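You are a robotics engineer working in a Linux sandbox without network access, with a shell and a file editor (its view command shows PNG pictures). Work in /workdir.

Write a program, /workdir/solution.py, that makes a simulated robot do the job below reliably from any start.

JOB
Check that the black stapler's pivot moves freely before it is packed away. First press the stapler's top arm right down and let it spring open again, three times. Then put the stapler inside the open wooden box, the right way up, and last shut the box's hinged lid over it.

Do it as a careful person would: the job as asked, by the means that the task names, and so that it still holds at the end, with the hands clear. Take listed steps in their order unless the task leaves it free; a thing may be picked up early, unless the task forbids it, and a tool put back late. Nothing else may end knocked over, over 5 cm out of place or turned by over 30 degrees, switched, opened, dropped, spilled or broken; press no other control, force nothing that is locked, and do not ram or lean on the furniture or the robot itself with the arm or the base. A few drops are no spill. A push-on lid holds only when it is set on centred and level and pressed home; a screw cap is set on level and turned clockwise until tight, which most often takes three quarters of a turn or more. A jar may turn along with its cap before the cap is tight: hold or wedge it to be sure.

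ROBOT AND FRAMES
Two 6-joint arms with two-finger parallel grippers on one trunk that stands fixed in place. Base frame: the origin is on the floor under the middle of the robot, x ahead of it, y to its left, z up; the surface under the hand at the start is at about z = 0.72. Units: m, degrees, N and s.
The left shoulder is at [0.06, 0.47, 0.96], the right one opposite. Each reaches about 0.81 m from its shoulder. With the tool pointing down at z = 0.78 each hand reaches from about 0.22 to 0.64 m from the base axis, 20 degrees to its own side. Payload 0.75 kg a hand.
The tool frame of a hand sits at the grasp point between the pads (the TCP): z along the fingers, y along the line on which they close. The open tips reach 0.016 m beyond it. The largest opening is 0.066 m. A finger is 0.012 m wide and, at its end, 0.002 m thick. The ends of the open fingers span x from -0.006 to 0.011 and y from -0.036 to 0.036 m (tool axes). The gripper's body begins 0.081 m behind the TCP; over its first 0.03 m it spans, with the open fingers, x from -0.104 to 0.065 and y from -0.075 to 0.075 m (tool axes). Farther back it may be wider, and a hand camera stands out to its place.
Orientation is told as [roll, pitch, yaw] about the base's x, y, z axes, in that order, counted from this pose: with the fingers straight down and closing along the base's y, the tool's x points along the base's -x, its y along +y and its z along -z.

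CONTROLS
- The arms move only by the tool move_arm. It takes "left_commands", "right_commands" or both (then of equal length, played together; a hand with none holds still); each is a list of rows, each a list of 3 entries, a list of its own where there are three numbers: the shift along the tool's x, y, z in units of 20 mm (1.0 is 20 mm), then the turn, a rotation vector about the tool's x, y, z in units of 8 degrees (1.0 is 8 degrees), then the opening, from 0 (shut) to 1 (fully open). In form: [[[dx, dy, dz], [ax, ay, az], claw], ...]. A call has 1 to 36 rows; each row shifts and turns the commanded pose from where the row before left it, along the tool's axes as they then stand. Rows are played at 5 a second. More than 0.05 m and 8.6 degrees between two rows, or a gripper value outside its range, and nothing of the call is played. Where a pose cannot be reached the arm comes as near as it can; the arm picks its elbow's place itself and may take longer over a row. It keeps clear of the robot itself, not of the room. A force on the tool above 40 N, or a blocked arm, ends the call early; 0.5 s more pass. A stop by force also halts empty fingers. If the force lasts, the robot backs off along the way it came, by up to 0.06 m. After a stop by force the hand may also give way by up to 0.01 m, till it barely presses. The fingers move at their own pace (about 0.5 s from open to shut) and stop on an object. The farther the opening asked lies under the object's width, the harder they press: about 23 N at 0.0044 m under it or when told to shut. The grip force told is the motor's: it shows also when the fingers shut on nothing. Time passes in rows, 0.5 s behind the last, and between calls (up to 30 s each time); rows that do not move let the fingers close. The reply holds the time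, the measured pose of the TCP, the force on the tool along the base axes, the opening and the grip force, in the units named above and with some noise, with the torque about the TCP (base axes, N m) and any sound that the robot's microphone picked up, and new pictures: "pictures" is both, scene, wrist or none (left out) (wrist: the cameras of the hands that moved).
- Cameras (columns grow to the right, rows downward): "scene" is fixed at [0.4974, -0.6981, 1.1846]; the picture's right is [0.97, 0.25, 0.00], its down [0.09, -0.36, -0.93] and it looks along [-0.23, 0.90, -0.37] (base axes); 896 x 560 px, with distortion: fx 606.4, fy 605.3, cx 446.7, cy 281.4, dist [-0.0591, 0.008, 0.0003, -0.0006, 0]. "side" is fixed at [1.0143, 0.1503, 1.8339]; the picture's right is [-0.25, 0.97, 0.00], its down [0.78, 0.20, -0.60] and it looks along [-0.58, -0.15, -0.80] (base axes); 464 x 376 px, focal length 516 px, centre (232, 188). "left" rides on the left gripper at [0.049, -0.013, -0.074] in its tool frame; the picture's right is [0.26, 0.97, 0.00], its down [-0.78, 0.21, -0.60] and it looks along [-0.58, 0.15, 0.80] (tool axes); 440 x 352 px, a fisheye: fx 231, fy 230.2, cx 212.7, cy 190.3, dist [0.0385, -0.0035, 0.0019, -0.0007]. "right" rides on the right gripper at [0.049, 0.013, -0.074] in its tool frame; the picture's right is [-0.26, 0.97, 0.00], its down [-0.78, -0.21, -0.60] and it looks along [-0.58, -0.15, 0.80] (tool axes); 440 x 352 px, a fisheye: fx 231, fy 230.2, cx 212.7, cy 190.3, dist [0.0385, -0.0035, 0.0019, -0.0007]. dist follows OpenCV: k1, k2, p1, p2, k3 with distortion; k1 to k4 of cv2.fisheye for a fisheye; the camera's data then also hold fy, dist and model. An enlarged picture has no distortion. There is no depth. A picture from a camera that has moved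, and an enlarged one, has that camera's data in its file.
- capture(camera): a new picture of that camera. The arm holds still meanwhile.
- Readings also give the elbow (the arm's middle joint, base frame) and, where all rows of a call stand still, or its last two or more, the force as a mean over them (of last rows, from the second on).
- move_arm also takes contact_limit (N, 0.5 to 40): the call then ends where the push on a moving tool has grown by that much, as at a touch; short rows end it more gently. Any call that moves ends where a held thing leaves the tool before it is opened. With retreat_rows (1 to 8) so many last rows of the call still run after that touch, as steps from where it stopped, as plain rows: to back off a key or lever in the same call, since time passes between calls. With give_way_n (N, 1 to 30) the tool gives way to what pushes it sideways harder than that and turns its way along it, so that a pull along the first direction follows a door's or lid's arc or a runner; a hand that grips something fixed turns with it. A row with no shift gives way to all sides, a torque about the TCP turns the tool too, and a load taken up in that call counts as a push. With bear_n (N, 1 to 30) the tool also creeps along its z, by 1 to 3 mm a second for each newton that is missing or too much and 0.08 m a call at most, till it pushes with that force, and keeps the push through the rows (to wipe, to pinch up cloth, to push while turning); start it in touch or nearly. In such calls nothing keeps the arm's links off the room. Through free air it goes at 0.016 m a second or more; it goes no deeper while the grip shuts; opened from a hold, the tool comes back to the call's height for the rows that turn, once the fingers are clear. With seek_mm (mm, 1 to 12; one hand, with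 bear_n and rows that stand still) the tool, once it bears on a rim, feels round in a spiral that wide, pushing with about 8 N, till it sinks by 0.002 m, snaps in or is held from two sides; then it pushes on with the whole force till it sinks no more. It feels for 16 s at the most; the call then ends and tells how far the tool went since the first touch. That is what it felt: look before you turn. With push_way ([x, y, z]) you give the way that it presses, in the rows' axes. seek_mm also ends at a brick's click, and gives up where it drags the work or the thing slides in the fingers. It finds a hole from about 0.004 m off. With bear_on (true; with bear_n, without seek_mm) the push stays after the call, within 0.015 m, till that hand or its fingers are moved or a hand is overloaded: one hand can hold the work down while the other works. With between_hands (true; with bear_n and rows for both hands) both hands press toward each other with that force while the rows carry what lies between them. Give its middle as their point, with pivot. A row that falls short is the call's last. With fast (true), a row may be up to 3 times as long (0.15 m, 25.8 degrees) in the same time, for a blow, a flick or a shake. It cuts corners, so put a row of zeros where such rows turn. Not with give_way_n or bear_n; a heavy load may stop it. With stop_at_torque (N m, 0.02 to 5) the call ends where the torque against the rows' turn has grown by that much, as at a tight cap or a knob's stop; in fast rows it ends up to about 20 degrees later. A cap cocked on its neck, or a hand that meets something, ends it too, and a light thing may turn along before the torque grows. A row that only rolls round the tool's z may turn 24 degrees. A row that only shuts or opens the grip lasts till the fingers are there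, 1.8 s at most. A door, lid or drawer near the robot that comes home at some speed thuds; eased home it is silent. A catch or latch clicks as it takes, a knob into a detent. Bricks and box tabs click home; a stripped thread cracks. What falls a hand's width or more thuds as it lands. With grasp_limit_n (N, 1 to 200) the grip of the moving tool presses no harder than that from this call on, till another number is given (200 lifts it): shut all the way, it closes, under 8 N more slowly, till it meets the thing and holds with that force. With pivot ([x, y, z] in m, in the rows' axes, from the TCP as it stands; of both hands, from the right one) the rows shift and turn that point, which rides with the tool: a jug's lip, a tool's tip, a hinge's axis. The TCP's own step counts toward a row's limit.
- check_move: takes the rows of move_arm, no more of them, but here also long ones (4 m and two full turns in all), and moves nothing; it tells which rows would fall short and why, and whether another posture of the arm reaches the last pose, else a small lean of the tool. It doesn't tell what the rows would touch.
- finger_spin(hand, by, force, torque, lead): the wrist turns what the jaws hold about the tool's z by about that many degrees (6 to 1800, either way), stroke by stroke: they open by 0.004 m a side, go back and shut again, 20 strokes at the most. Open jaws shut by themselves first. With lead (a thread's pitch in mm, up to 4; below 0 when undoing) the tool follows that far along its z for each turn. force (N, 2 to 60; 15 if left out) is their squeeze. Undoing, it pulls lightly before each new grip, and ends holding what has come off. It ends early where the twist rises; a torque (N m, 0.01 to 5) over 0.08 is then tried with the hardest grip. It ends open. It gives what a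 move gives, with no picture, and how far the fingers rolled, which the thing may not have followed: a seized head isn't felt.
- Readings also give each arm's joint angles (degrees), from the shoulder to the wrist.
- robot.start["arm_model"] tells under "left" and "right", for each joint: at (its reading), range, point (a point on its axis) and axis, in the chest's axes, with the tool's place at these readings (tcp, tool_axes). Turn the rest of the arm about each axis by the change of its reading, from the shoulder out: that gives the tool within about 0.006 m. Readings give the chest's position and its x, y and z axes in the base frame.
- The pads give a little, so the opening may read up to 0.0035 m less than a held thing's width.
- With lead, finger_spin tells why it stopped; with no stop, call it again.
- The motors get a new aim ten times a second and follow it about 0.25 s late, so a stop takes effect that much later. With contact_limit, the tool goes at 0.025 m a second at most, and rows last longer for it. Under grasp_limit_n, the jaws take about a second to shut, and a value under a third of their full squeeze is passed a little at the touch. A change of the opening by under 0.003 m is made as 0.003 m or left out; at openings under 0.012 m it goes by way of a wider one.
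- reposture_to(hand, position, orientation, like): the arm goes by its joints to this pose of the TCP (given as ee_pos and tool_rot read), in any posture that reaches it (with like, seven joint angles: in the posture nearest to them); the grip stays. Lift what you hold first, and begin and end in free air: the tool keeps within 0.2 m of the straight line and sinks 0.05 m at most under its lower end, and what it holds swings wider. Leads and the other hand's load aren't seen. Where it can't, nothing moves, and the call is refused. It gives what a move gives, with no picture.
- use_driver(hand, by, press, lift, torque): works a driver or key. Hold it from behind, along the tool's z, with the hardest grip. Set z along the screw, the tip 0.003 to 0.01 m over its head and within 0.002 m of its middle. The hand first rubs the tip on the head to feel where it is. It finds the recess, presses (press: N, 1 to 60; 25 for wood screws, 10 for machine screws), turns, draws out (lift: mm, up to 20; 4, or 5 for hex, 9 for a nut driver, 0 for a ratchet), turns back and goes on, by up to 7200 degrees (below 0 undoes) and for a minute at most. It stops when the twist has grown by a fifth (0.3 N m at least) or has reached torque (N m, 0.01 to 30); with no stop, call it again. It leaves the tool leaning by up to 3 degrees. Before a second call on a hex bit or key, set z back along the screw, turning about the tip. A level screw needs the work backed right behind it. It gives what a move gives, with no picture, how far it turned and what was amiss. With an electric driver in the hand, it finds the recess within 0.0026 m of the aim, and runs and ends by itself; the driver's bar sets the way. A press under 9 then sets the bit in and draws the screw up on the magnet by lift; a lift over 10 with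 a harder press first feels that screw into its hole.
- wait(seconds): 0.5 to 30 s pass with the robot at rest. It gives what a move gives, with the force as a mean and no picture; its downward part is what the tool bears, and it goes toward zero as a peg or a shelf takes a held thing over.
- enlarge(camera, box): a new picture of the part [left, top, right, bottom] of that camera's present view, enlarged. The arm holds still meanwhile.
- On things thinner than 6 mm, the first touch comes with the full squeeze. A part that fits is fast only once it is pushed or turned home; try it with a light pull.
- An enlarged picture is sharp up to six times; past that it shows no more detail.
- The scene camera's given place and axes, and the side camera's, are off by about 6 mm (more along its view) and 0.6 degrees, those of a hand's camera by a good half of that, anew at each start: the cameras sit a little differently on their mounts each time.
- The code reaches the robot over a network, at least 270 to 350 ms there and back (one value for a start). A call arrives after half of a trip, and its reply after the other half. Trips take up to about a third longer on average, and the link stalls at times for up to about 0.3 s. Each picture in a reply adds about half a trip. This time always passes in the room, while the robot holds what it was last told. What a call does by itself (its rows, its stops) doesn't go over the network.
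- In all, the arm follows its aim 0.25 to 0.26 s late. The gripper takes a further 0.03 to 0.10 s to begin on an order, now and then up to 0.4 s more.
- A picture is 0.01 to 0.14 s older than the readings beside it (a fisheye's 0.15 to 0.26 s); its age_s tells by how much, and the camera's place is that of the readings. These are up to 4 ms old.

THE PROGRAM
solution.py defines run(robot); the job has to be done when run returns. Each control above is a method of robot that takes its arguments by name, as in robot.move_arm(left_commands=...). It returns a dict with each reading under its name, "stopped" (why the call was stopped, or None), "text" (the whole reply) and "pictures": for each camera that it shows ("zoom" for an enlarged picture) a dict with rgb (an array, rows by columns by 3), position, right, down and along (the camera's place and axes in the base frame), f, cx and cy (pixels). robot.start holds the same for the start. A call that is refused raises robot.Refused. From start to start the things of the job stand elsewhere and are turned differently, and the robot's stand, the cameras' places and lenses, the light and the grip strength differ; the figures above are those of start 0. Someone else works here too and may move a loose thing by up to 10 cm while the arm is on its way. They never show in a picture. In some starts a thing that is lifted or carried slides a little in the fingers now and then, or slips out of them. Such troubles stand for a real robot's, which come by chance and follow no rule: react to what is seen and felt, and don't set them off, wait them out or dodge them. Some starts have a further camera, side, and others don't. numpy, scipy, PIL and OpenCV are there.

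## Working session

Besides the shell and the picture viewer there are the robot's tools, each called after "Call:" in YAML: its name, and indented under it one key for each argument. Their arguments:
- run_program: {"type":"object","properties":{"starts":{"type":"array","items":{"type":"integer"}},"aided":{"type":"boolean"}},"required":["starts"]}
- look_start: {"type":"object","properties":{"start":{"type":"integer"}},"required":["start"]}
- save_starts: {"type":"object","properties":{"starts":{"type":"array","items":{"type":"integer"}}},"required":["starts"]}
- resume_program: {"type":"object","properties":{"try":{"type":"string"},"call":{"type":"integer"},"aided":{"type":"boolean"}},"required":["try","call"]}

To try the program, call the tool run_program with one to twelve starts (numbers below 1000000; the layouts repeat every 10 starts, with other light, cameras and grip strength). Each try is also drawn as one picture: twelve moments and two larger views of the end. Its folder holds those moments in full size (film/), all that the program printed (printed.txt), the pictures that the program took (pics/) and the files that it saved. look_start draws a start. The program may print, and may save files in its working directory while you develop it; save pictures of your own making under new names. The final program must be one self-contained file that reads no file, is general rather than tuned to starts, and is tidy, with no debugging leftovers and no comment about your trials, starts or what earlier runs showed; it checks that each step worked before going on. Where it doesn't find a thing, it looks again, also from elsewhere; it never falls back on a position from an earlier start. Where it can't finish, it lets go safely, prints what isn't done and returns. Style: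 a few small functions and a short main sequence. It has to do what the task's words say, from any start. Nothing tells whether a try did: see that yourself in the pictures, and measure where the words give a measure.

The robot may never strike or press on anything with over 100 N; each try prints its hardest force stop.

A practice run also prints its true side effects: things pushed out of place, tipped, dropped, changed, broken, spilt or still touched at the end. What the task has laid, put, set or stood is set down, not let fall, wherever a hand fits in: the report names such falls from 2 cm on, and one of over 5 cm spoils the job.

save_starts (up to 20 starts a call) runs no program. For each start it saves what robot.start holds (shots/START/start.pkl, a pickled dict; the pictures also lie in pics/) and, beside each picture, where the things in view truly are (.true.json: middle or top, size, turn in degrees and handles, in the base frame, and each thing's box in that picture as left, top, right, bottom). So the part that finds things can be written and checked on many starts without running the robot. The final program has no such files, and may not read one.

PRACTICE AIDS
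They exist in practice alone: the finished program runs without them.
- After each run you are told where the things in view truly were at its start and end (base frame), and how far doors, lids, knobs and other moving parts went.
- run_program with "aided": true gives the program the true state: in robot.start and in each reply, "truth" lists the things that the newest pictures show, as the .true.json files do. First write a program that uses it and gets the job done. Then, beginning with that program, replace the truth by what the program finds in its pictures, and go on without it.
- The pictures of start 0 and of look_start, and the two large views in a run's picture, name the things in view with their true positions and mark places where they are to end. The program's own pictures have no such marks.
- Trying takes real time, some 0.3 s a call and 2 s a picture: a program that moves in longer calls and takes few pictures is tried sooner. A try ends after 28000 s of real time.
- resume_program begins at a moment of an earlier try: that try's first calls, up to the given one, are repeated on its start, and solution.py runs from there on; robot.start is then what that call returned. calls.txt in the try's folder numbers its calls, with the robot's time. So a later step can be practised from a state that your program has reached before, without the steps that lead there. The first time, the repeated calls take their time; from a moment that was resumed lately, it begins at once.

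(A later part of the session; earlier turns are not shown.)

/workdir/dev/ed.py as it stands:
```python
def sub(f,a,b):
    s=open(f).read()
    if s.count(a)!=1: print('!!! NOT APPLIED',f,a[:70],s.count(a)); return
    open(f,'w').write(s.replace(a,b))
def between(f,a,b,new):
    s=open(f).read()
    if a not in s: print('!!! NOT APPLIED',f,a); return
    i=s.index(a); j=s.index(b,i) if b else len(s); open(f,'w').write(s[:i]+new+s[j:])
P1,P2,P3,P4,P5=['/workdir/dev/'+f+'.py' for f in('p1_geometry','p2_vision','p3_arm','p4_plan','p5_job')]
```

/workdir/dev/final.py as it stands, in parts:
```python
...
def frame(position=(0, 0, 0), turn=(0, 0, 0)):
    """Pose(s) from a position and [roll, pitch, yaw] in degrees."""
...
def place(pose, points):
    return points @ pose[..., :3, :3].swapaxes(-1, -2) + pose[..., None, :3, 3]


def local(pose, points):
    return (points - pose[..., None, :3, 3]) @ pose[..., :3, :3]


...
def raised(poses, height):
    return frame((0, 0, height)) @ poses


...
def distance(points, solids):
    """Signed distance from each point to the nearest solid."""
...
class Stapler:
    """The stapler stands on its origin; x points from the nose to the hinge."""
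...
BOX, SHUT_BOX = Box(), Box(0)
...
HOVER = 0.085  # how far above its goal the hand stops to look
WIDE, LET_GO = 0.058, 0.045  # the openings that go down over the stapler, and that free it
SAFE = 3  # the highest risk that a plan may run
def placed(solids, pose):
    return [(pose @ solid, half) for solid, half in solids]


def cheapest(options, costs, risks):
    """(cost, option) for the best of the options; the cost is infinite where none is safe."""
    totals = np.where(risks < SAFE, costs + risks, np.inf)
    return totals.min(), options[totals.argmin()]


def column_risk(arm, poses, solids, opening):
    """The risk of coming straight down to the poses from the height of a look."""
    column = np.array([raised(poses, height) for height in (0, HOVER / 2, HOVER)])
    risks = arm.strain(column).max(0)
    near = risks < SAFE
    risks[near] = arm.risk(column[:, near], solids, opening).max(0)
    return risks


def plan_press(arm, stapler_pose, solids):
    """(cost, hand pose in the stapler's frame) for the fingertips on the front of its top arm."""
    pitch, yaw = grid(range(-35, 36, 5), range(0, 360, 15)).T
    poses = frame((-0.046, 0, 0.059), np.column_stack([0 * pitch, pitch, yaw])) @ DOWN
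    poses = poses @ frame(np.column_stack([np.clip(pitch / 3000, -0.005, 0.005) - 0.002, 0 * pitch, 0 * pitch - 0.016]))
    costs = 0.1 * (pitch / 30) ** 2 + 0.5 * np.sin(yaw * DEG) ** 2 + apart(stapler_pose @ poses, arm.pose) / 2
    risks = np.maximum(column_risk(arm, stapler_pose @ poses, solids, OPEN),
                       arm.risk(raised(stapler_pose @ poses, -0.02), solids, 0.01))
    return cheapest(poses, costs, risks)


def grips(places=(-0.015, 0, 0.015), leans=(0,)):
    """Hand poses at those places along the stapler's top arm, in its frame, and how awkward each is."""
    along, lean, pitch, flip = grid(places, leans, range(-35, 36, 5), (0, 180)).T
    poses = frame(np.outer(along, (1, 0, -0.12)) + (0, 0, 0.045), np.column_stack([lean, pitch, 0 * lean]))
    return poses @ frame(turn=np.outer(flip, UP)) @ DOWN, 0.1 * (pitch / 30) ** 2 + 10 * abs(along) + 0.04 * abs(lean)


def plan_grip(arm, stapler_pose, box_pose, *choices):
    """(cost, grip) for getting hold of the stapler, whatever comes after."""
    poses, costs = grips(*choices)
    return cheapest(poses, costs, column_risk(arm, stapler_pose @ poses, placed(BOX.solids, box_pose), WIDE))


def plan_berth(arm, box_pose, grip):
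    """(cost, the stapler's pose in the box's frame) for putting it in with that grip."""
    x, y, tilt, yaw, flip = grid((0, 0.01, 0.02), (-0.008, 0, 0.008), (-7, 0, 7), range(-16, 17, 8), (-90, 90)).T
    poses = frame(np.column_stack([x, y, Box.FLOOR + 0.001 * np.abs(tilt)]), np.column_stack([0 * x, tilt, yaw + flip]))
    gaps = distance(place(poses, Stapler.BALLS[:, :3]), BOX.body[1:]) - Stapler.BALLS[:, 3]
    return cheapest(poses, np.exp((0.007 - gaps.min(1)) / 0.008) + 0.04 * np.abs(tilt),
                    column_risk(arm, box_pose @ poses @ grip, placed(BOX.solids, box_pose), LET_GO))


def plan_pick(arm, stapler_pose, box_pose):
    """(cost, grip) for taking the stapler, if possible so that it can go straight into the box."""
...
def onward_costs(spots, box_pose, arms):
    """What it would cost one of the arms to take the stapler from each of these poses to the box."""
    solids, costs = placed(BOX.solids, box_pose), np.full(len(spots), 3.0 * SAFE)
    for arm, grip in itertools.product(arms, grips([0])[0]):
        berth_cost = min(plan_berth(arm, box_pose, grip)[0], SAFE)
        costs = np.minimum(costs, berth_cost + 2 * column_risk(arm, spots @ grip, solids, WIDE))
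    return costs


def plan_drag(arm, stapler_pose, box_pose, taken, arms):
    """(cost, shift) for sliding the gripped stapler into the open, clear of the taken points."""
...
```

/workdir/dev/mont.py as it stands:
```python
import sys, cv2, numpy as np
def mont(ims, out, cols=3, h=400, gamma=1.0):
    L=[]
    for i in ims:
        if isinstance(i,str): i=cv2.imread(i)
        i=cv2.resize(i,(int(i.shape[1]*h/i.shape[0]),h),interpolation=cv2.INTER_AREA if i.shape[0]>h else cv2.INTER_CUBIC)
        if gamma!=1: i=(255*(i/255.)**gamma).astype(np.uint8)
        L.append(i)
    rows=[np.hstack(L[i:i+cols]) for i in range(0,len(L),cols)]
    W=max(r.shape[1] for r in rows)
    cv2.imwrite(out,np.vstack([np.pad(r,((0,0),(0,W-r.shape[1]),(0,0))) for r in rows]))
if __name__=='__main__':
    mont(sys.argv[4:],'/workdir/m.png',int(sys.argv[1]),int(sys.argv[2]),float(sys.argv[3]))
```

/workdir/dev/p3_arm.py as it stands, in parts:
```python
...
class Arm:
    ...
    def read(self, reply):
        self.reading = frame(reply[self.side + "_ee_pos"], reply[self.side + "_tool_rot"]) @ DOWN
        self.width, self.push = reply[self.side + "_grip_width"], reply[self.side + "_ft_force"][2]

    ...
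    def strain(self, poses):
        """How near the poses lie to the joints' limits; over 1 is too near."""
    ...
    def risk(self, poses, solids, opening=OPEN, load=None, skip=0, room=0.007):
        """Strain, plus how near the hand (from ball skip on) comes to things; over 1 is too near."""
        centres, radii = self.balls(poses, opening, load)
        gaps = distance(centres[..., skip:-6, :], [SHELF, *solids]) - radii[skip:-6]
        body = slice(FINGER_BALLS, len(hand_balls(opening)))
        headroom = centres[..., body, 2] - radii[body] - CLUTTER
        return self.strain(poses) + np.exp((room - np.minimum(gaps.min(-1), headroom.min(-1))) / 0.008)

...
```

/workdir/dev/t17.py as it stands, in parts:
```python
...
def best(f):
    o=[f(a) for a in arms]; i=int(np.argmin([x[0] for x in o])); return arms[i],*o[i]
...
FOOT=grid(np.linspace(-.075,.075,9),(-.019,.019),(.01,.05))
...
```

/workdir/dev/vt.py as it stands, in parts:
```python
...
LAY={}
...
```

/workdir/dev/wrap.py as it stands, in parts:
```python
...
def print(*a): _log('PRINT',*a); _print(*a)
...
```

```bash
cd /workdir; cat dev/ed.py dev/build.sh dev/wrap.py dev/t17.py dev/t21.py dev/t22.py dev/x_skip.py; ls; ls runs 2>/dev/null | tail
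```

```text
def sub(f,a,b):
    s=open(f).read()
    if s.count(a)!=1: print('!!! NOT APPLIED',f,a[:70],s.count(a)); return
    open(f,'w').write(s.replace(a,b))
def between(f,a,b,new):
    s=open(f).read()
    if a not in s: print('!!! NOT APPLIED',f,a); return
    i=s.index(a); j=s.index(b,i) if b else len(s); open(f,'w').write(s[:i]+new+s[j:])
P1,P2,P3,P4,P5=['/workdir/dev/'+f+'.py' for f in('p1_geometry','p2_vision','p3_arm','p4_plan','p5_job')]
cd /workdir/dev; cat p1_geometry.py p2_vision.py p3_arm.py p4_plan.py p5_job.py > final.py
if [ "$1" = final ]; then cp final.py ../solution.py; else cat final.py wrap.py $1 > ../solution.py; fi
python3 -c "exec(open('/workdir/solution.py').read())"; wc -l final.py


# ======== dev wrapper (not part of the final program)
import pickle, time, traceback
np.set_printoptions(precision=4, suppress=True, linewidth=220)
_T=[]; _P=[]; _S={'r':None,'n':0,'truth':{}}
_F=open('log.txt','w')
def _log(*a): _F.write(' '.join(str(x) for x in a)+'\n'); _F.flush()
def _d(A,B):
    return np.r_[(A-B)[:3,3]*1000,Rotation.from_matrix(A[:3,:3]@B[:3,:3].T).as_rotvec()/DEG].round(1)
def _p(A): return np.r_[A[:3,3].round(4),Rotation.from_matrix(A[:3,:3]).as_euler('xyz',degrees=True).round(1)]
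class _Rec:
    def __init__(s,r): s.r=r; s.start=r.start; _S['r']=r.start
    def __getattr__(s,n):
        if n=='Refused': return s.r.Refused
        def f(**k):
            r=getattr(s.r,n)(**k); _S['r']=r if 'left_ee_pos' in r else _S['r']; _S['n']+=1
            for line in r['text'].split('\n'):
                if 'heard' in line or 'short' in line: _log('   !!',line[:200])
            if r.get('pictures'): _P.append((_S['n'],r))
            t=r.get('truth'); t=t.get('things',t) if isinstance(t,dict) else t
            if t and n=='capture' and k['camera'] in('left','right'):
                _log('   truth',[(x['name'],x.get('centre'),x.get('yaw'),x.get('tilt')) for x in t if x['name'] in('stapler','block box','stapler arm') and 'centre' in x])
            return r
        return f
_play=Arm.play
def play(s,poses,op,step=0.03,**k):
    import inspect
    why=_play(s,poses,op,step,**k); st=[f.function for f in inspect.stack(0)[1:5] if f.function not in('move','f','<lambda>')][:2]
    _log(f"{_S['n']:3d} t={_S['r']['clock']:.0f} {s.side[0]} {'<'.join(st)} at",s.pose[:3,3].round(4),'lag',_d(s.reading,poses[-1]),'F',_S['r'][s.side+'_ft_force'],'w',s.width,'span',round(length(s.reading[:3,3]-.2*s.reading[:3,2]-s.shoulder),3),why or '')
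    return why
Arm.play=play
_set=Arm.settle
def settle(s,goal,*a,**k):
    _set(s,goal,*a,**k); _log('      settled',_d(s.pose,goal))
Arm.settle=settle
_M=Match.__init__; _ML=[]
def minit(s,*a,**k):
    _M(s,*a,**k); _ML.append(s)
Match.__init__=minit
_PI=Picture.__init__; _PL=[]
def pinit(s,*a,**k):
    _PI(s,*a,**k); s.n=_S['n']
Picture.__init__=pinit
_acc=Cell.accept
def accept(s,thing,m):
    _PL.append((_S['n'],thing.name,getattr(m.shape,'lid_angle',None),[(p.n,p.data,p.eye,p.axes,p.covered,m.as_seen(i)) for i,p in enumerate(m.pictures)],m.solids))
    _acc(s,thing,m)
    _log(f"{_S['n']:3d} SEE {thing.name}",_p(m.pose),m.scores.round(2),m.counts,'ev',round(m.evidence),'others',[(round(x.evidence),round(apart(x.pose,m.pose)*1000)) for x in _ML if x is not m and x.shape is m.shape and x.pictures is m.pictures][:6],*[(np.r_[p.arm.error,p.arm.eye_lift]*np.r_[[1/DEG]*3,[1000]*4]).round(1) for p in m.pictures if p.arm])
    _ML.clear()
Cell.accept=accept
_run=run; _print=print
def print(*a): _log('PRINT',*a); _print(*a)
def run(robot):
    try: _run(_Rec(robot))
    except Exception: _log(traceback.format_exc()); _print(traceback.format_exc()[-900:])
    import resource; _log('mem',resource.getrusage(0).ru_maxrss//1000,'cpu',round(time.process_time())); pickle.dump((_P,_PL),open('log.pkl','wb'))
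exec(open('/workdir/dev/vt.py').read())
class R: start=pickle.load(open('shots/0/start.pkl','rb'))
arms=[Arm(R,s) for s in('left','right')]
def lean(P): return np.round(np.arccos(-P[...,2,2])/DEG)
def span(a,P): return np.round(length(P[...,:3,3]-.2*P[...,:3,2]-a.shoulder),3)
def best(f):
    o=[f(a) for a in arms]; i=int(np.argmin([x[0] for x in o])); return arms[i],*o[i]
def report(S,X,v=True):
    sol=placed(BOX.solids,X); t0=time.time()
    a0,c0,t=best(lambda a:plan_press(a,S,sol)); t1=time.time()
    a,c,g=best(lambda a:plan_pick(a,S,X)); cb,b=plan_berth(a,X,g); t2=time.time()
    al,cl,sw=best(lambda a:plan_lid(a,X))
    if v: print(f'press {a0.side[0]} {c0:.2f}',lean(t),round(np.arctan2(t[1,1],t[0,1])/DEG-90),span(a0,S@t),f'| pick {a.side[0]} {c:.2f} berth {cb:.2f}',g[0,3].round(3),lean(g),span(a,S@g),span(a,X@b@g),f'| lid {al.side[0]} {cl:.2f}  {t1-t0:.1f} {t2-t1:.1f}')
    return c0,c,cb,cl
def moved(T,rng):
    d=rng.uniform(.05,.1); a=rng.uniform(0,2*np.pi)
    return frame((d*np.cos(a),d*np.sin(a),0))@T@frame(turn=(0,0,rng.uniform(-10,10)))
FOOT=grid(np.linspace(-.075,.075,9),(-.019,.019),(.01,.05))
if __name__=='__main__':
  if sys.argv[1]=='base':
    for s in range(10):
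        print(s,end=' '); report(LAY[s,'stapler'],LAY[s,'block box'])
  else:
    rng=np.random.default_rng(int(sys.argv[2])); n=0
    for s in list(range(10))*int(sys.argv[3]):
        while True:
            S,X=LAY[s,'stapler'],LAY[s,'block box']
            if sys.argv[1]=='st': S=moved(S,rng)
            else: X=moved(X,rng)
            gap=distance(place(S,FOOT),placed(BOX.body,X)).min()
            if gap>.01 and place(S,FOOT)[:,0].min()>.17: break
        r=report(S,X,False); n+=1
        if max(r)==np.inf: print(s,np.round(r,1),'gap',round(gap,3),S[:2,3].round(2),X[:2,3].round(2),flush=True)
    print('n',n)
__name__='x'; exec(open('/workdir/dev/t17.py').read())
rng=np.random.default_rng(int(sys.argv[1])); n=0; k=0
for s in list(range(10))*int(sys.argv[2]):
    while True:
        S,X=LAY[s,'stapler'],LAY[s,'block box']
        d=rng.uniform(.04,.1); a=rng.uniform(-np.pi,np.pi)*.6
        S=frame((d*np.cos(a),d*np.sin(a),0))@S@frame(turn=(0,0,rng.uniform(-30,30)))
        gap=distance(place(S,FOOT),placed(BOX.body,X)).min()
        if gap>.008 and place(S,FOOT)[:,0].min()>.17: break
    n+=1
    if gap>.08 or min(plan_grip(a,S,X)[0] for a in arms)<np.inf: continue
    k+=1
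    a,c,g=best(lambda a:plan_grip(a,S,X,(-.055,.055),(-25,-12,0,12,25)))
    if c==np.inf: print(s,'gap',round(gap,3),'NO END GRIP'); continue
    keep=a.reading; a.reading=S@g; a.width=.033
    c2,sh=plan_drag(a,S,X,np.array([[5.,5,5]]),arms); a.reading=keep
    r=report(sh@S,X,False)
    print(s,'gap',round(gap,3),a.side[0],round(c,1),g[0,3],'drag',round(c2,1),sh[:2,3].round(3),'then',np.round(r[1:3],1),flush=True)
print(n,k)
__name__='x'; exec(open('/workdir/dev/t17.py').read())
for s in range(10):
    S,X=LAY[s,'stapler'],LAY[s,'block box']
    a,c,g=best(lambda a:plan_pick(a,S,X)); cb,b=plan_berth(a,X,g)
    keep=a.reading; a.reading=raised(S@g,.08); a.width=.034; a.load=np.linalg.inv(g); goal=raised(X@b@g,HOVER); sol=placed(BOX.solids,X)
    k=a.route(goal,sol); W=a.way(k,goal,14)
    print(s,a.side,'z',W[:,2,3].max().round(2),'span',(span(a,W)*1000).astype(int),'lean',lean(W).astype(int),'risk',a.risk(W,sol,.034,a.load).round(1).max())
    a.reading=keep; a.load=None; a.width=OPEN

_ci2=Cell.__init__
def _cinit2(s,r):
    _ci2(s,r); s.presses=3
Cell.__init__=_cinit2
dev
m.png
m1.png
m2.png
m_left0.png
m_left1.png
m_right0.png
m_right1.png
m_scene0.png
m_scene1.png
m_side0.png
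m_side1.png
o1.txt
o2.txt
pics
runs
shots
solution.py
start0
017_start35
017_start36
017_start37
017_start38
018_start36
018_start40
018_start43
018_start46
018_start50
018_start56
```

```bash
cd /workdir; cat dev/lg.sh; sh dev/lg.sh 018_start50 60 175 200 | cut -c1-210 | head -120
```

```text
# lg.sh run from to [width]
awk -v a=$2 -v b=$3 '{ if ($1 ~ /^[0-9]+$/) n=$1; if (n>=a && n<=b) print }' runs/$1/log.txt | sed "s/  */ /g; s/\[ /[/g; s/ \]/]/g; s/, None, None//; s/('stapler arm'[^)]*), //; s/settle<settle/settle/" | cut -c1-${4:-200}
 62 SEE stapler [0.3901 0.048 0.72 -0. -0. 13.3] [0.69 0.67 0.7] [69 91 121] ev 108 others [] [-2.7 -0.5 3.4 -1.5 0. -0.5 -5.]
 63 t=96 l grip<_grip at [0.3405 0.0359 0.8072] lag [2.6 -1.2 3.6 -0.2 -0.6 0.2] F [2.4, -5.2, 4.3] w 0.0094 span 0.521 
 64 t=97 l settle at [0.3417 0.0342 0.8053] lag [2.5 -2.6 6.2 -0.2 -1. -0.] F [-0.1, -3.3, 4.0] w 0.0094 span 0.521 
 settled [-0. -1.4 2.5 -0.1 -0.4 -0.2]
 65 t=98 l feel<press_once at [0.342 0.0368 0.8013] lag [2.7 -1.4 5.6 -0.5 -0.8 -0.] F [1.0, -5.2, 4.3] w 0.0094 span 0.519 
 66 t=99 l feel<press_once at [0.3418 0.037 0.7985] lag [2.5 -1.2 6.3 -0.5 -0.7 -0.1] F [-0.6, -0.4, 4.6] w 0.0094 span 0.519 
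 67 t=100 l feel<press_once at [0.342 0.0363 0.7953] lag [2.7 -1.9 6.6 -0.5 -0.6 -0.3] F [0.6, -1.6, 5.4] w 0.0094 span 0.519 
 68 t=101 l feel<press_once at [0.342 0.0365 0.7925] lag [2.7 -1.7 7.3 -0.7 -0.6 -0.3] F [0.2, -2.5, 6.4] w 0.0094 span 0.518 
 69 t=102 l feel<press_once at [0.3418 0.0361 0.79] lag [2.5 -2.1 8.3 -0.8 -0.6 -0.3] F [-0.1, -2.2, 6.8] w 0.0094 span 0.518 
 70 t=104 l feel<press_once at [0.3413 0.0363 0.7859] lag [2. -1.9 7.7 -0.6 -0.5 -0.3] F [-4.6, 8.4, 6.3] w 0.0094 span 0.518 
 71 t=104 l feel<press_once at [0.3408 0.036 0.7831] lag [1.5 -2.2 8.4 -0.6 -0.5 -0.2] F [-3.5, 4.4, 7.8] w 0.0092 span 0.519 
 72 t=106 l feel<press_once at [0.3402 0.0356 0.78] lag [0.9 -2.6 8.8 -0.7 -0.4 -0.3] F [-4.3, 4.4, 8.1] w 0.0091 span 0.519 
 73 t=107 l feel<press_once at [0.3399 0.0356 0.7773] lag [0.6 -2.6 9.6 -0.7 -0.4 -0.3] F [-5.1, 5.5, 8.7] w 0.0091 span 0.518 
 !! heard: thud
 74 t=108 l feel<press_once at [0.3405 0.0352 0.7761] lag [1.2 -3. 11.9 -0.7 -0.6 -0.3] F [-7.9, 9.8, 12.0] w 0.0087 span 0.519 
 75 t=109 l feel<press_once at [0.3407 0.0344 0.7761] lag [1.4 -3.8 15.4 -1. -0.8 -0.4] F [-5.6, 5.6, 15.3] w 0.0088 span 0.518 
 76 t=111 l lift<press_once at [0.3398 0.0403 0.8186] lag [-1. 5.9 -19.5 2.1 0.5 0.2] F [1.2, 1.2, -8.8] w 0.0094 span 0.521 
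 77 t=114 l travel<hover at [0.3409 0.0324 0.8838] lag [-0.9 -3.1 4. -0. -0.4 0.1] F [2.6, -6.8, 3.6] w 0.066 span 0.532 
 truth [('stapler', [0.388, 0.044, 0.736], 14.0, 0), ('block box', [0.52, -0.011, 0.754], -67.0, 0)]
 80 SEE stapler [0.3898 0.0479 0.72 -0. -0. 13.6] [0.72 0.73 0.69] [84 96 126] ev 126 others [] [-2.2 -0.5 3.3 -1.5 0.3 -0.4 -5.]
 81 t=118 l settle at [0.3432 0.0357 0.8737] lag [2. -2. 6.9 -0.7 -0.4 -0.1] F [0.6, -1.1, 4.1] w 0.066 span 0.527 
 82 t=120 l settle at [0.3405 0.0361 0.8606] lag [2.1 -0.4 6.7 -0.5 -0.6 -0.] F [1.0, -0.1, 4.8] w 0.066 span 0.526 
 83 t=121 l settle at [0.3405 0.0351 0.8466] lag [2.2 0.1 5.7 -0.1 -0.6 -0.] F [-2.3, 4.3, 4.3] w 0.066 span 0.526 
 84 t=122 l settle at [0.3403 0.0331 0.8344] lag [2. -1.4 6.5 -0.3 -0.5 0.1] F [0.5, -2.3, 5.3] w 0.066 span 0.525 
 85 t=123 l settle at [0.3404 0.034 0.8214] lag [2.1 -2. 6.5 -0.5 -0.6 0.2] F [0.3, -3.9, 6.7] w 0.066 span 0.523 
 86 t=124 l settle at [0.3404 0.0344 0.8099] lag [2.1 -2.1 6. -0.6 -0.5 0.3] F [-0.9, 0.2, 3.9] w 0.066 span 0.523 
 settled [0.1 -0.2 -0.4 -0.2 0. 0.2]
 truth [('stapler', [0.388, 0.044, 0.736], 14.0, 0), ('block box', [0.52, -0.011, 0.754], -67.0, 0)]
 89 SEE stapler [0.3896 0.0468 0.72 -0. -0. 13.5] [0.68 0.69 0.71] [69 90 124] ev 112 others [] [-2.2 -0.8 3.1 -1.9 0.3 -0.5 -3.9]
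 90 t=128 l grip<_grip at [0.3404 0.0341 0.8082] lag [2. -2. 4.3 -0.7 -0.6 0.2] F [-3.5, 6.3, 3.8] w 0.01 span 0.522 
 91 t=129 l settle at [0.3406 0.0357 0.8032] lag [2.4 0.2 5.2 -0.6 -0.6 0.2] F [-3.2, 6.9, 4.5] w 0.01 span 0.522 
 settled [0.5 2.2 0.9 0.1 0. 0.]
 92 t=130 l feel<press_once at [0.3397 0.0355 0.7972] lag [1.8 2.1 2.6 -0. -0.4 0.2] F [-6.6, 18.1, 2.8] w 0.01 span 0.523 
 93 t=132 l feel<press_once at [0.3397 0.0352 0.7942] lag [1.8 1.8 3.1 0. -0.4 0.] F [-7.3, 15.5, 4.8] w 0.01 span 0.523 
 94 t=133 l feel<press_once at [0.3403 0.0343 0.7936] lag [2.4 0.9 6. -0.3 -0.6 0.] F [-2.7, 7.8, 4.8] w 0.01 span 0.523 
 95 t=134 l feel<press_once at [0.34 0.0339 0.7905] lag [2.1 0.5 6.4 -0.4 -0.6 -0.] F [-2.7, 6.8, 6.0] w 0.0099 span 0.523 
 96 t=135 l feel<press_once at [0.3395 0.0341 0.7874] lag [1.6 0.7 6.8 -0.1 -0.5 0.] F [-7.4, 16.4, 5.8] w 0.01 span 0.524 
 97 t=136 l feel<press_once at [0.3385 0.0338 0.7835] lag [0.6 0.4 6.4 -0. -0.4 -0.2] F [-7.0, 15.5, 7.9] w 0.01 span 0.524 
 98 t=137 l feel<press_once at [0.3382 0.0335 0.781] lag [0.3 0.1 7.4 -0. -0.4 -0.2] F [-8.2, 14.7, 9.0] w 0.0097 span 0.524 
 99 t=138 l feel<press_once at [0.3377 0.0333 0.7769] lag [-0.2 -0.1 6.8 -0.1 -0.3 -0.2] F [-8.3, 15.2, 9.3] w 0.0097 span 0.524 
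 !! heard: thud
100 t=139 l feel<press_once at [0.3377 0.0329 0.7748] lag [-0.2 -0.5 8.2 -0.1 -0.3 -0.1] F [-8.6, 16.9, 9.8] w 0.0096 span 0.525 
101 t=140 l feel<press_once at [0.3382 0.0318 0.7748] lag [0.3 -1.6 11.7 -0.4 -0.5 -0.1] F [-7.2, 12.0, 12.6] w 0.0094 span 0.525 
102 t=141 l feel<press_once at [0.3386 0.0314 0.7747] lag [0.7 -2. 15.1 -0.4 -0.6 -0.1] F [-10.0, 14.7, 15.5] w 0.0095 span 0.525 
103 t=142 l feel<press_once at [0.3391 0.0309 0.7746] lag [1.3 -2.5 18.5 -0.7 -0.9 -0.1] F [-11.2, 14.9, 19.1] w 0.0099 span 0.525 
104 t=145 l lift<press_once at [0.3385 0.0365 0.8184] lag [-0.7 5.6 -18.1 1.9 0.3 0.1] F [2.1, -3.3, -7.2] w 0.01 span 0.525 
105 t=147 l travel<hover at [0.3408 0.0337 0.8795] lag [0.6 0.1 0.2 0.3 -0.3 0.2] F [3.0, -10.1, 2.7] w 0.0658 span 0.532 
 truth [('stapler', [0.389, 0.043, 0.736], 14.0, 0), ('block box', [0.52, -0.011, 0.754], -67.0, 0)]
108 SEE stapler [0.3877 0.0465 0.72 -0. -0. 14.] [0.73 0.72 0.7] [83 96 126] ev 125 others [] [-0.7 -0.7 3.2 -1.7 1.2 0. -3.1]
109 t=157 l travel<park at [0.2998 0.2814 1.059] lag [-0.2 -0.6 -0.9 0.7 0.2 -0.2] F [11.6, -8.6, 6.5] w 0.0658 span 0.429 
111 t=166 r travel<hover at [0.3741 0.0449 0.8607] lag [0.9 2. 8.9 0.8 -0.3 -0.2] F [-0.1, 3.6, 4.8] w 0.066 span 0.53 
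 truth [('stapler', [0.389, 0.043, 0.736], 14.0, 0), ('block box', [0.52, -0.011, 0.754], -67.0, 0)]
114 SEE stapler [0.3905 0.0484 0.72 -0. -0. 13.9] [0.72 0.68 0.59] [84 85 80] ev 90 others [] [-0.4 1.1 -0.1 0.8 -0.1 -0.1 -6.]
115 t=170 r settle at [0.3759 0.0455 0.8474] lag [0.8 2.7 8.6 0.5 -0.5 -0.1] F [1.3, 4.9, 5.7] w 0.066 span 0.528 
116 t=171 r settle at [0.3763 0.0459 0.8341] lag [1.1 3.7 8.3 0.5 -0.4 0.2] F [0.9, 4.3, 5.3] w 0.066 span 0.528 
117 t=172 r settle at [0.3761 0.0435 0.8212] lag [1.3 2.4 8.5 0.6 -0.3 -0.1] F [1.4, 5.7, 4.4] w 0.066 span 0.525 
118 t=173 r settle at [0.376 0.0437 0.81] lag [1.3 1.3 6.7 0.4 -0.1 -0.2] F [-1.7, -2.7, 4.2] w 0.066 span 0.525 
 settled [0.1 -1.1 -1.8 -0.2 0.1 -0.1]
 truth [('stapler', [0.389, 0.043, 0.736], 14.0, 0), ('block box', [0.52, -0.011, 0.754], -67.0, 0)]
121 SEE stapler [0.39 0.0483 0.72 -0. -0. 13.3] [0.69 0.64 0.49] [68 78 105] ev 72 others [(17, 209)] [-0.4 1.1 -0.1 0.8 -0.1 -0.1 -6.]
122 t=179 r grip<_grip at [0.3769 0.0433 0.809] lag [2.2 0.9 5.7 0.2 -0.3 -0.1] F [-4.2, -10.6, 4.6] w 0.058 span 0.525 
123 t=180 r settle at [0.377 0.0432 0.8017] lag [3.8 -0.8 11.3 0.2 -0.7 -0.2] F [-7.9, -17.0, 11.0] w 0.0585 span 0.525 
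124 t=182 r settle at [0.376 0.0501 0.8014] lag [4.3 4.5 24.1 0.8 -1.7 0.3] F [-10.8, -16.9, 17.2] w 0.0585 span 0.528 
PRINT pack_stapler: the right hand met something
125 t=183 r grip<_grip at [0.3753 0.0511 0.8014] lag [3.6 5.5 24.1 0.9 -1.7 0.3] F [-8.9, -16.6, 16.4] w 0.0585 span 0.528 
126 t=186 r lift<withdraw at [0.3751 0.0464 0.8696] lag [-0.2 -4.7 -22.4 -1.8 0.6 -0.1] F [0.6, -3.0, -7.8] w 0.058 span 0.534 
128 t=195 r travel<park at [0.1996 -0.2813 1.0613] lag [-0.4 0.7 1.3 0.1 -0.1 0.2] F [6.8, 7.7, 6.8] w 0.058 span 0.38 
130 SEE box [0.5249 -0.0093 0.72 0. 0. -67.7] [0.68 0.72] [290 185] ev 187 others []
130 SEE stapler [0.3925 0.0437 0.72 -0. -0. 14.4] [0.73 0.74] [86 96] ev 78 others []
130 SEE stapler [0.3924 0.0438 0.72 -0. -0. 14.4] [0.73 0.74] [85 95] ev 78 others [(29, 151)]
132 t=207 r travel<hover at [0.3776 0.0419 0.86] lag [-0.3 1.8 8.2 0.7 -0.4 -0.1] F [-0.5, 1.3, 4.3] w 0.066 span 0.524 
 truth [('stapler', [0.389, 0.043, 0.736], 14.0, 0), ('block box', [0.522, -0.009, 0.754], -68.0, 0)]
135 SEE stapler [0.3917 0.0464 0.72 -0. -0. 14.1] [0.73 0.71 0.62] [85 84 77] ev 94 others [] [-0.5 1.6 -0.9 0.8 -0.3 0. -9.4]
136 t=211 r settle at [0.3784 0.0406 0.8441] lag [0.9 -0.4 5.3 0.1 -0.5 -0.1] F [-2.9, -4.1, 3.3] w 0.066 span 0.524 
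137 t=212 r settle at [0.378 0.0437 0.8331] lag [1.6 0.5 7.3 0.5 -0.2 -0.2] F [0.6, 1.7, 4.9] w 0.066 span 0.524 
138 t=213 r settle at [0.3788 0.0435 0.8216] lag [3.2 1.2 8.9 0.5 -0.2 -0.2] F [1.7, 3.8, 4.0] w 0.066 span 0.524 
139 t=214 r settle at [0.3775 0.0428 0.812] lag [3.5 1.2 9.1 0.4 -0.3 -0.1] F [1.5, 3.8, 4.6] w 0.066 span 0.522 
 settled [0.3 0. 0.2 -0.1 -0.1 0.]
 truth [('stapler', [0.389, 0.043, 0.736], 14.0, 0), ('block box', [0.522, -0.009, 0.754], -68.0, 0)]
142 SEE stapler [0.3914 0.0474 0.72 -0. -0. 13.7] [0.71 0.66 0.53] [69 78 96] ev 78 others [] [-0.6 1.9 -0.7 1.3 -0.7 0.2 -8.8]
143 t=219 r grip<_grip at [0.3766 0.0423 0.8099] lag [2.2 1.1 7. 0.3 -0.1 -0.1] F [-0.5, -3.7, 3.9] w 0.058 span 0.522 
144 t=220 r settle at [0.3774 0.043 0.7997] lag [2.6 0.2 9.7 0.4 -0.3 -0.3] F [-5.7, -9.7, 7.6] w 0.0582 span 0.522 
145 t=222 r settle at [0.3784 0.0462 0.7993] lag [4.1 2.6 22.3 0.7 -1.4 -0.1] F [-10.1, -19.0, 18.3] w 0.0588 span 0.523 
PRINT pack_stapler: the right hand met something
146 t=223 r grip<_grip at [0.3785 0.0471 0.7995] lag [4.2 3.5 22.5 0.7 -1.5 0.] F [-9.9, -16.7, 18.3] w 0.0588 span 0.524 
147 t=226 r lift<withdraw at [0.3778 0.0435 0.8714] lag [-0.7 -3.6 -20.7 -2. 1. -0.2] F [-0.1, -3.0, -8.1] w 0.058 span 0.532 
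149 t=235 r travel<park at [0.2006 -0.2816 1.0607] lag [0.6 0.4 0.8 -0. -0.1 0.] F [5.6, 9.7, 5.2] w 0.058 span 0.379 
151 SEE box [0.5276 -0.007 0.72 0. 0. -68.4] [0.68 0.72] [290 185] ev 187 others []
151 SEE stapler [0.393 0.0442 0.72 -0. -0. 14.9] [0.73 0.74] [89 95] ev 80 others []
151 SEE stapler [0.3929 0.0443 0.72 -0. -0. 15.] [0.72 0.74] [89 95] ev 79 others [(29, 151)]
153 t=247 r travel<hover at [0.3776 0.0429 0.8606] lag [-0.9 2.5 8.9 0.6 -0.1 0.] F [2.1, 4.4, 5.1] w 0.066 span 0.522 
 truth [('stapler', [0.389, 0.044, 0.736], 15.0, 0), ('block box', [0.524, -0.007, 0.754], -69.0, 0)]
156 SEE stapler [0.3918 0.0465 0.72 -0. -0. 14.5] [0.74 0.72 0.6] [86 85 81] ev 97 others [] [-0.7 1.8 -0.9 1.2 -0.8 0.3 -10.3]
157 t=251 r settle at [0.3788 0.0401 0.8451] lag [0.5 -0.2 6.3 0.3 -0.2 0.1] F [-1.4, -5.4, 3.1] w 0.066 span 0.522 
158 t=252 r settle at [0.3774 0.0409 0.8286] lag [0.6 -2. 2.8 -0.4 0. -0.2] F [-6.4, -17.1, 4.2] w 0.066 span 0.523 
159 t=254 r settle at [0.379 0.0457 0.8198] lag [2.3 1. 7. 0.1 -0.4 -0.2] F [-0.3, 0.5, 4.7] w 0.066 span 0.523 
160 t=255 r settle at [0.3773 0.0449 0.8127] lag [2.3 3. 7.9 0.5 -0.5 -0.1] F [1.1, 4.9, 4.9] w 0.066 span 0.521 
 settled [0.1 2.1 0.9 0.4 -0.2 0.1]
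 truth [('stapler', [0.389, 0.044, 0.736], 15.0, 0), ('block box', [0.524, -0.007, 0.754], -69.0, 0)]
163 SEE stapler [0.3917 0.0481 0.72 -0. -0. 14.] [0.7 0.67 0.54] [72 78 98] ev 80 others [(39, 152)] [-0.7 1.9 -0.4 1.4 -1.3 0.7 -8.3]
164 t=260 r grip<_grip at [0.3778 0.0436 0.8107] lag [2.1 1.9 5.9 0.3 -0.3 -0.1] F [0.3, 0.6, 4.4] w 0.058 span 0.521 
165 t=261 r settle at [0.3772 0.0422 0.7969] lag [2.1 -0.4 5. 0.3 -0.1 -0.1] F [-5.8, -15.0, 4.2] w 0.058 span 0.521 
166 t=262 r settle at [0.3774 0.0436 0.7832] lag [2.2 -1.4 4.3 -0.1 0. -0.2] F [-4.1, -11.5, 6.3] w 0.058 span 0.523 
167 t=264 r settle at [0.377 0.0434 0.7706] lag [1.9 -2.6 4.7 -0.4 0. -0.2] F [-4.3, -11.9, 5.6] w 0.058 span 0.523 
168 t=265 r settle at [0.3773 0.045 0.7663] lag [2. -2.2 4.2 -0.1 -0.2 -0.4] F [-3.1, -5.9, 4.4] w 0.058 span 0.523 
 settled [0.1 0.5 -0.5 0.3 -0.4 -0.2]
169 t=266 r grip<_grip at [0.3764 0.0466 0.7668] lag [1.1 -0.6 4.7 0.1 -0.3 -0.1] F [-5.1, -10.5, 5.1] w 0.035 span 0.523 
 truth [('stapler', [0.389, 0.043, 0.736], 15.0, 1), ('block box', [0.525, -0.007, 0.754], -69.0, 0)]
172 SEE stapler [0.3882 0.0491 0.72 0. -0. 14.4] [0.63 0.52 0.46] [40 46 91] ev 36 others [(-10, 21), (34, 1), (27, 152)] [-0.7 1.9 -0.4 1.4 -1.3 0.7 -8.3]
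173 t=274 r lift<pick_up at [0.3718 0.0412 0.8473] lag [-4.7 -5.5 -26.6 -2.6 1.2 0.4] F [-0.1, -1.3, -12.0] w 0.035 span 0.526 
 truth [('stapler', [0.384, 0.038, 0.817], 16.0, 2), ('block box', [0.528, -0.017, 0.754], -65.0, 0)]
```

```bash
cd /workdir; export OMP_NUM_THREADS=1 OPENBLAS_NUM_THREADS=1; python3 dev/t17.py base; cat dev/vt.py
```

```text
0 press l 0.22 5.0 15 0.474 | pick r 1.14 berth 0.71 0.0 30.0 0.531 0.554 | lid r 0.36  0.1 0.9
1 press l 0.20 15.0 0 0.311 | pick l 0.76 berth 0.59 0.0 15.0 0.328 0.526 | lid l 0.50  0.1 2.1
2 press r 0.22 10.0 -180 0.452 | pick r 1.21 berth 0.59 -0.015 20.0 0.502 0.375 | lid r 0.84  0.1 2.8
3 press l 0.18 10.0 0 0.368 | pick l 1.25 berth 0.99 0.0 25.0 0.386 0.569 | lid l 0.53  0.1 0.6
4 press l 0.15 10.0 0 0.312 | pick l 0.84 berth 0.62 0.0 15.0 0.301 0.556 | lid l 0.30  0.1 1.3
5 press l 0.12 0.0 -180 0.387 | pick l 1.59 berth 1.19 -0.015 25.0 0.394 0.576 | lid l 0.56  0.1 0.7
6 press l 0.13 0.0 0 0.428 | pick r 1.40 berth 0.70 0.0 30.0 0.579 0.54 | lid r 0.20  0.1 0.9
7 press l 0.68 30.0 -120 0.406 | pick l 1.41 berth 0.69 0.0 20.0 0.457 0.566 | lid l 0.18  0.1 1.9
8 press l 0.13 0.0 -180 0.425 | pick l 0.87 berth 0.64 0.0 20.0 0.367 0.556 | lid l 0.24  0.1 1.3
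9 press l 0.19 5.0 -180 0.415 | pick l 1.09 berth 0.65 -0.015 20.0 0.384 0.564 | lid l 0.47  0.1 0.7
import sys,glob,pickle,json,time; sys.path.insert(0,'/workdir/dev')
for f in ('p1_geometry','p2_vision','p3_arm','p4_plan','p5_job'): exec(open(f'/workdir/dev/{f}.py').read())
from mont import mont
np.set_printoptions(precision=4, suppress=True, linewidth=200)
def tthing(things,name):
    for t in things:
        if t['name']==name and 'centre' in t: return t
def tpose(t): return frame((*t['centre'][:2],t['foot_top_z'][0]),(0,0,t['yaw']))
LAY={}
for s in range(20):
    for f in glob.glob(f'/workdir/shots/{s}/pics/*.true.json'):
        th=json.load(open(f))['things']
        for n in('stapler','block box'):
            if tthing(th,n): LAY[s%10,n]=tpose(tthing(th,n))
def tool(r,side): return frame(r[side+'_ee_pos'],r[side+'_tool_rot'])@DOWN
def cell_of(r):
    class R:
        start=r
        def capture(camera): return r
    return Cell(R)
def pic(r,cam): return cell_of(r).picture(cam)
def draw(p,shape,pose,solids=(),sc=2,crop=True,im=None,col=(0,255,0)):
    P,N,S=p.profiles(shape,pose,np.array([-.0006,0,.0006]),solids)
    if im is None: im=cv2.resize(p.data['rgb'][...,::-1],None,fx=sc,fy=sc,interpolation=cv2.INTER_CUBIC)
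    if not len(P): return im
    u,v=p.project(P); u=(u+.5)*sc-.5; v=(v+.5)*sc-.5
    for a,b,s in zip(u,v,S.max(1)): cv2.circle(im,(int(a*8),int(b*8)),10,col if s>.5 else (0,0,255),-1,cv2.LINE_AA,3)
    if crop:
        c=int(u.mean()),int(v.mean()); h=int(max(np.ptp(u),np.ptp(v))*.62)+10
        im=cv2.getRectSubPix(im,(2*h,2*h),c)
    return im
def diff(A,B):
    d=np.linalg.inv(B)@A; return np.r_[d[:3,3]*1000,Rotation.from_matrix(d[:3,:3]).as_rotvec()/DEG].round(1)
```

```bash
cd /workdir; export OMP_NUM_THREADS=1 OPENBLAS_NUM_THREADS=1; mkdir -p dev/old2; cp dev/p*.py dev/old2/; python3 - <<'E'
exec(open('dev/ed.py').read())
between(P4,'def column_risk','def plan_press','''def column_risk(arm, poses, solids, opening, room=0.012):
    """The risk of coming straight down to the poses from the height of a look."""
    column = np.array([raised(poses, height) for height in (0, HOVER / 4, HOVER / 2, HOVER)])
    risks = arm.strain(column).max(0)
    near = risks < SAFE
    risks[near] = arm.risk(column[:, near], solids, opening, room=room).max(0)
    return risks


def lift_risk(stapler_poses, solids):
    """The risk that the stapler itself meets the solids on its way straight up."""
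    balls = np.vstack([Stapler.BALLS + (0, 0, height, 0) for height in np.arange(0.03, 0.19, 0.02)])
    return np.exp((0.01 - (distance(place(stapler_poses, balls[:, :3]), solids) - balls[:, 3]).min(-1)) / 0.008)


''')
between(P4,'def plan_grip','def plan_berth','''def plan_grip(arm, stapler_pose, box_pose, *choices):
    """(cost, grip) for getting hold of the stapler, whatever comes after."""
    poses, costs = grips(*choices)
    return cheapest(poses, costs, column_risk(arm, stapler_pose @ poses, placed(BOX.solids, box_pose), WIDE))


def plan_tow(arm, stapler_pose, box_pose):
    """(cost, grip) for getting hold of the stapler in any way that will do to slide it."""
    return plan_grip(arm, stapler_pose, box_pose, (-0.058, -0.03, 0, 0.03, 0.058), (-25, -12, 0, 12, 25))


''')
sub(P4,"placed(BOX.solids, box_pose), LET_GO))\n\n\ndef plan_pick","placed(BOX.solids, box_pose), LET_GO, 0.007))\n\n\ndef plan_pick")
sub(P4,"    return costs\n\n\ndef plan_drag","    return costs + 2 * lift_risk(spots, solids)\n\n\ndef plan_drag")
E
cat > dev/t24.py <<'E'
__name__='x'; exec(open('/workdir/dev/t17.py').read())
rng=np.random.default_rng(int(sys.argv[1])); n=0; k=0
for s in list(range(10))*int(sys.argv[2]):
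    while True:
        S,X=LAY[s,'stapler'],LAY[s,'block box']
        d=rng.uniform(.04,.1); a=rng.uniform(-np.pi,np.pi)
        S=frame((d*np.cos(a),d*np.sin(a),0))@S@frame(turn=(0,0,rng.uniform(-30,30)))
        gap=distance(place(S,FOOT),placed(BOX.body,X)).min()
        if gap>.005 and place(S,FOOT)[:,0].min()>.17: break
    n+=1; sol=placed(BOX.solids,X)
    pr=min(plan_press(a,S,sol)[0] for a in arms)
    lr=lift_risk(S,sol); li=min(plan_grip(a,S,X)[0] for a in arms)
    if pr<1.2 and li+lr<1.2: continue
    k+=1
    a,c,g=best(lambda a:plan_tow(a,S,X))
    print(s,'at',local(X,S[None,:3,3])[0,:2].round(2),'gap',round(gap,3),'press %.1f grip %.1f lift %.1f tow %.1f'%(pr,li,lr,c),end=' ')
    if c+.6<max(pr,li+lr):
        keep=a.reading; a.reading=S@g; a.width=.033
        c2,sh=plan_drag(a,S,X,np.array([[5.,5,5]]),arms); a.reading=keep
        S2=sh@S; print(a.side[0],g[0,3],'drag',round(c2,1),sh[:2,3].round(3),'then press %.1f grip %.1f lift %.1f'%(min(plan_press(a,S2,sol)[0] for a in arms),min(plan_grip(a,S2,X)[0] for a in arms),lift_risk(S2,sol)),end='')
    print(flush=True)
print(n,k)
E
python3 dev/t17.py base > o1.txt & python3 dev/t24.py 1 20 > o2.txt; wait; cat o1.txt o2.txt
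```

```text
0 press l 0.23 5.0 15 0.474 | pick r 1.27 berth 0.71 0.0 30.0 0.531 0.554 | lid r 0.36  0.1 0.8
1 press l 0.21 15.0 0 0.311 | pick l 0.77 berth 0.59 0.0 15.0 0.328 0.526 | lid l 0.50  0.1 2.8
2 press r 0.27 0.0 -195 0.476 | pick r 1.44 berth 0.59 -0.015 20.0 0.502 0.375 | lid r 0.84  0.2 4.1
3 press l 0.20 10.0 0 0.368 | pick l 1.29 berth 0.99 0.0 25.0 0.386 0.569 | lid l 0.53  0.1 0.6
4 press l 0.15 10.0 0 0.312 | pick l 0.86 berth 0.62 0.0 15.0 0.301 0.556 | lid l 0.30  0.1 1.7
5 press l 0.12 0.0 -180 0.387 | pick l 1.61 berth 1.19 -0.015 25.0 0.394 0.576 | lid l 0.56  0.1 0.5
6 press l 0.13 0.0 0 0.428 | pick r 1.52 berth 0.70 0.0 30.0 0.579 0.54 | lid r 0.20  0.1 0.7
7 press l 0.71 30.0 -120 0.406 | pick l 1.83 berth 0.66 0.015 20.0 0.457 0.549 | lid l 0.18  0.1 1.7
8 press l 0.15 0.0 -180 0.425 | pick l 0.90 berth 0.64 0.0 20.0 0.367 0.556 | lid l 0.24  0.1 1.2
9 press l 0.19 5.0 -180 0.415 | pick l 1.13 berth 0.66 -0.015 25.0 0.376 0.551 | lid l 0.47  0.1 0.6
7 at [ 0.02 -0.16] gap 0.039 press 0.6 grip 1.3 lift 0.0 tow 0.9 
9 at [-0.09 -0.16] gap 0.023 press 0.2 grip 0.4 lift 14.4 tow 0.5 l 0.0 drag 1.7 [0.   0.05] then press 0.2 grip 0.1 lift 0.0
0 at [-0.18 -0.11] gap 0.082 press 0.4 grip 1.6 lift 0.0 tow 0.7 l 0.0 drag 1.3 [-0.043 -0.025] then press 0.2 grip 0.2 lift 0.0
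2 at [-0.05 -0.17] gap 0.014 press 0.3 grip 0.9 lift 0.4 tow 0.7 r -0.03 drag 1.1 [-0.035  0.035] then press 0.2 grip 0.0 lift 0.0
0 at [-0.12 -0.16] gap 0.029 press 0.2 grip 0.5 lift 10.1 tow 0.5 l -0.03 drag 1.6 [-0.013  0.048] then press 0.2 grip 0.1 lift 0.0
7 at [ 0.03 -0.16] gap 0.014 press 0.8 grip 1.4 lift 0.5 tow 1.0 l 0.058 drag 1.3 [0.   0.05] then press 0.2 grip 0.0 lift 0.0
0 at [-0.12 -0.1 ] gap 0.022 press 0.7 grip inf lift 20.8 tow 1.3 l -0.058 drag 2.5 [-0.035  0.035] then press 0.3 grip 0.5 lift 0.1
7 at [-0.12 -0.12] gap 0.022 press 0.6 grip inf lift 2.2 tow 1.3 l -0.058 drag 1.2 [0.021 0.077] then press 0.1 grip 0.1 lift 0.0
2 at [-0.06 -0.14] gap 0.015 press 1.4 grip inf lift 0.6 tow 2.8 r -0.058 drag 2.4 [-0.025  0.043] then press 0.4 grip 0.2 lift 0.0
0 at [-0.14 -0.06] gap 0.043 press 1.5 grip inf lift 5.8 tow 3.6 l -0.058 drag 2.4 [-0.077  0.021] then press 0.2 grip 0.3 lift 0.0
7 at [ 0.03 -0.13] gap 0.005 press 1.5 grip inf lift 1.8 tow 1.8 l 0.058 drag 2.2 [0.   0.14] then press 0.1 grip 0.0 lift 0.0
9 at [-0.09 -0.12] gap 0.011 press 0.3 grip 3.0 lift 13.9 tow 0.7 l -0.058 drag 1.6 [0.   0.08] then press 0.1 grip 0.3 lift 0.0
2 at [-0.03 -0.16] gap 0.028 press 0.6 grip 1.7 lift 0.1 tow 1.1 r 0.0 drag 0.9 [-0.035  0.035] then press 0.2 grip 0.0 lift 0.0
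7 at [ 0.01 -0.16] gap 0.018 press 0.3 grip 0.9 lift 0.4 tow 0.8 
0 at [-0.13 -0.1 ] gap 0.037 press 0.6 grip 2.8 lift 3.6 tow 1.0 l -0.058 drag 2.2 [-0.035  0.035] then press 0.2 grip 0.3 lift 0.0
0 at [-0.1  -0.09] gap 0.01 press 0.8 grip inf lift 43.9 tow 1.2 r -0.058 drag 10.6 [0.   0.08] then press 0.5 grip inf lift 0.3
7 at [-0.1  -0.15] gap 0.015 press 0.3 grip 1.1 lift 0.4 tow 0.6 l -0.03 drag 1.2 [0.   0.05] then press 0.1 grip 0.1 lift 0.0
0 at [-0.11 -0.15] gap 0.009 press 0.3 grip 0.8 lift 40.5 tow 0.7 l -0.058 drag 2.0 [-0.04   0.069] then press 0.2 grip 0.1 lift 0.0
1 at [ 0.15 -0.09] gap 0.007 press 0.1 grip 0.0 lift 1.3 tow 0.0 l 0.0 drag 1.1 [-0.077  0.021] then press 0.3 grip 0.0 lift 0.0
7 at [ 0.02 -0.16] gap 0.026 press 0.7 grip 1.9 lift 0.1 tow 1.4 l 0.058 drag 1.4 [0.013 0.048] then press 0.3 grip 0.1 lift 0.0
6 at [-0.19 -0.06] gap 0.043 press 0.2 grip 0.2 lift 1.0 tow 0.2 l 0.0 drag 1.4 [-0.08  0.  ] then press 0.1 grip 0.0 lift 0.0
0 at [-0.16 -0.09] gap 0.051 press 1.1 grip inf lift 0.3 tow 1.8 l 0.0 drag 2.3 [-0.077 -0.021] then press 0.2 grip 0.2 lift 0.0
2 at [-0.02 -0.15] gap 0.022 press 0.9 grip inf lift 0.3 tow 2.0 r 0.03 drag 1.1 [-0.013  0.048] then press 0.2 grip 0.0 lift 0.0
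200 23
```

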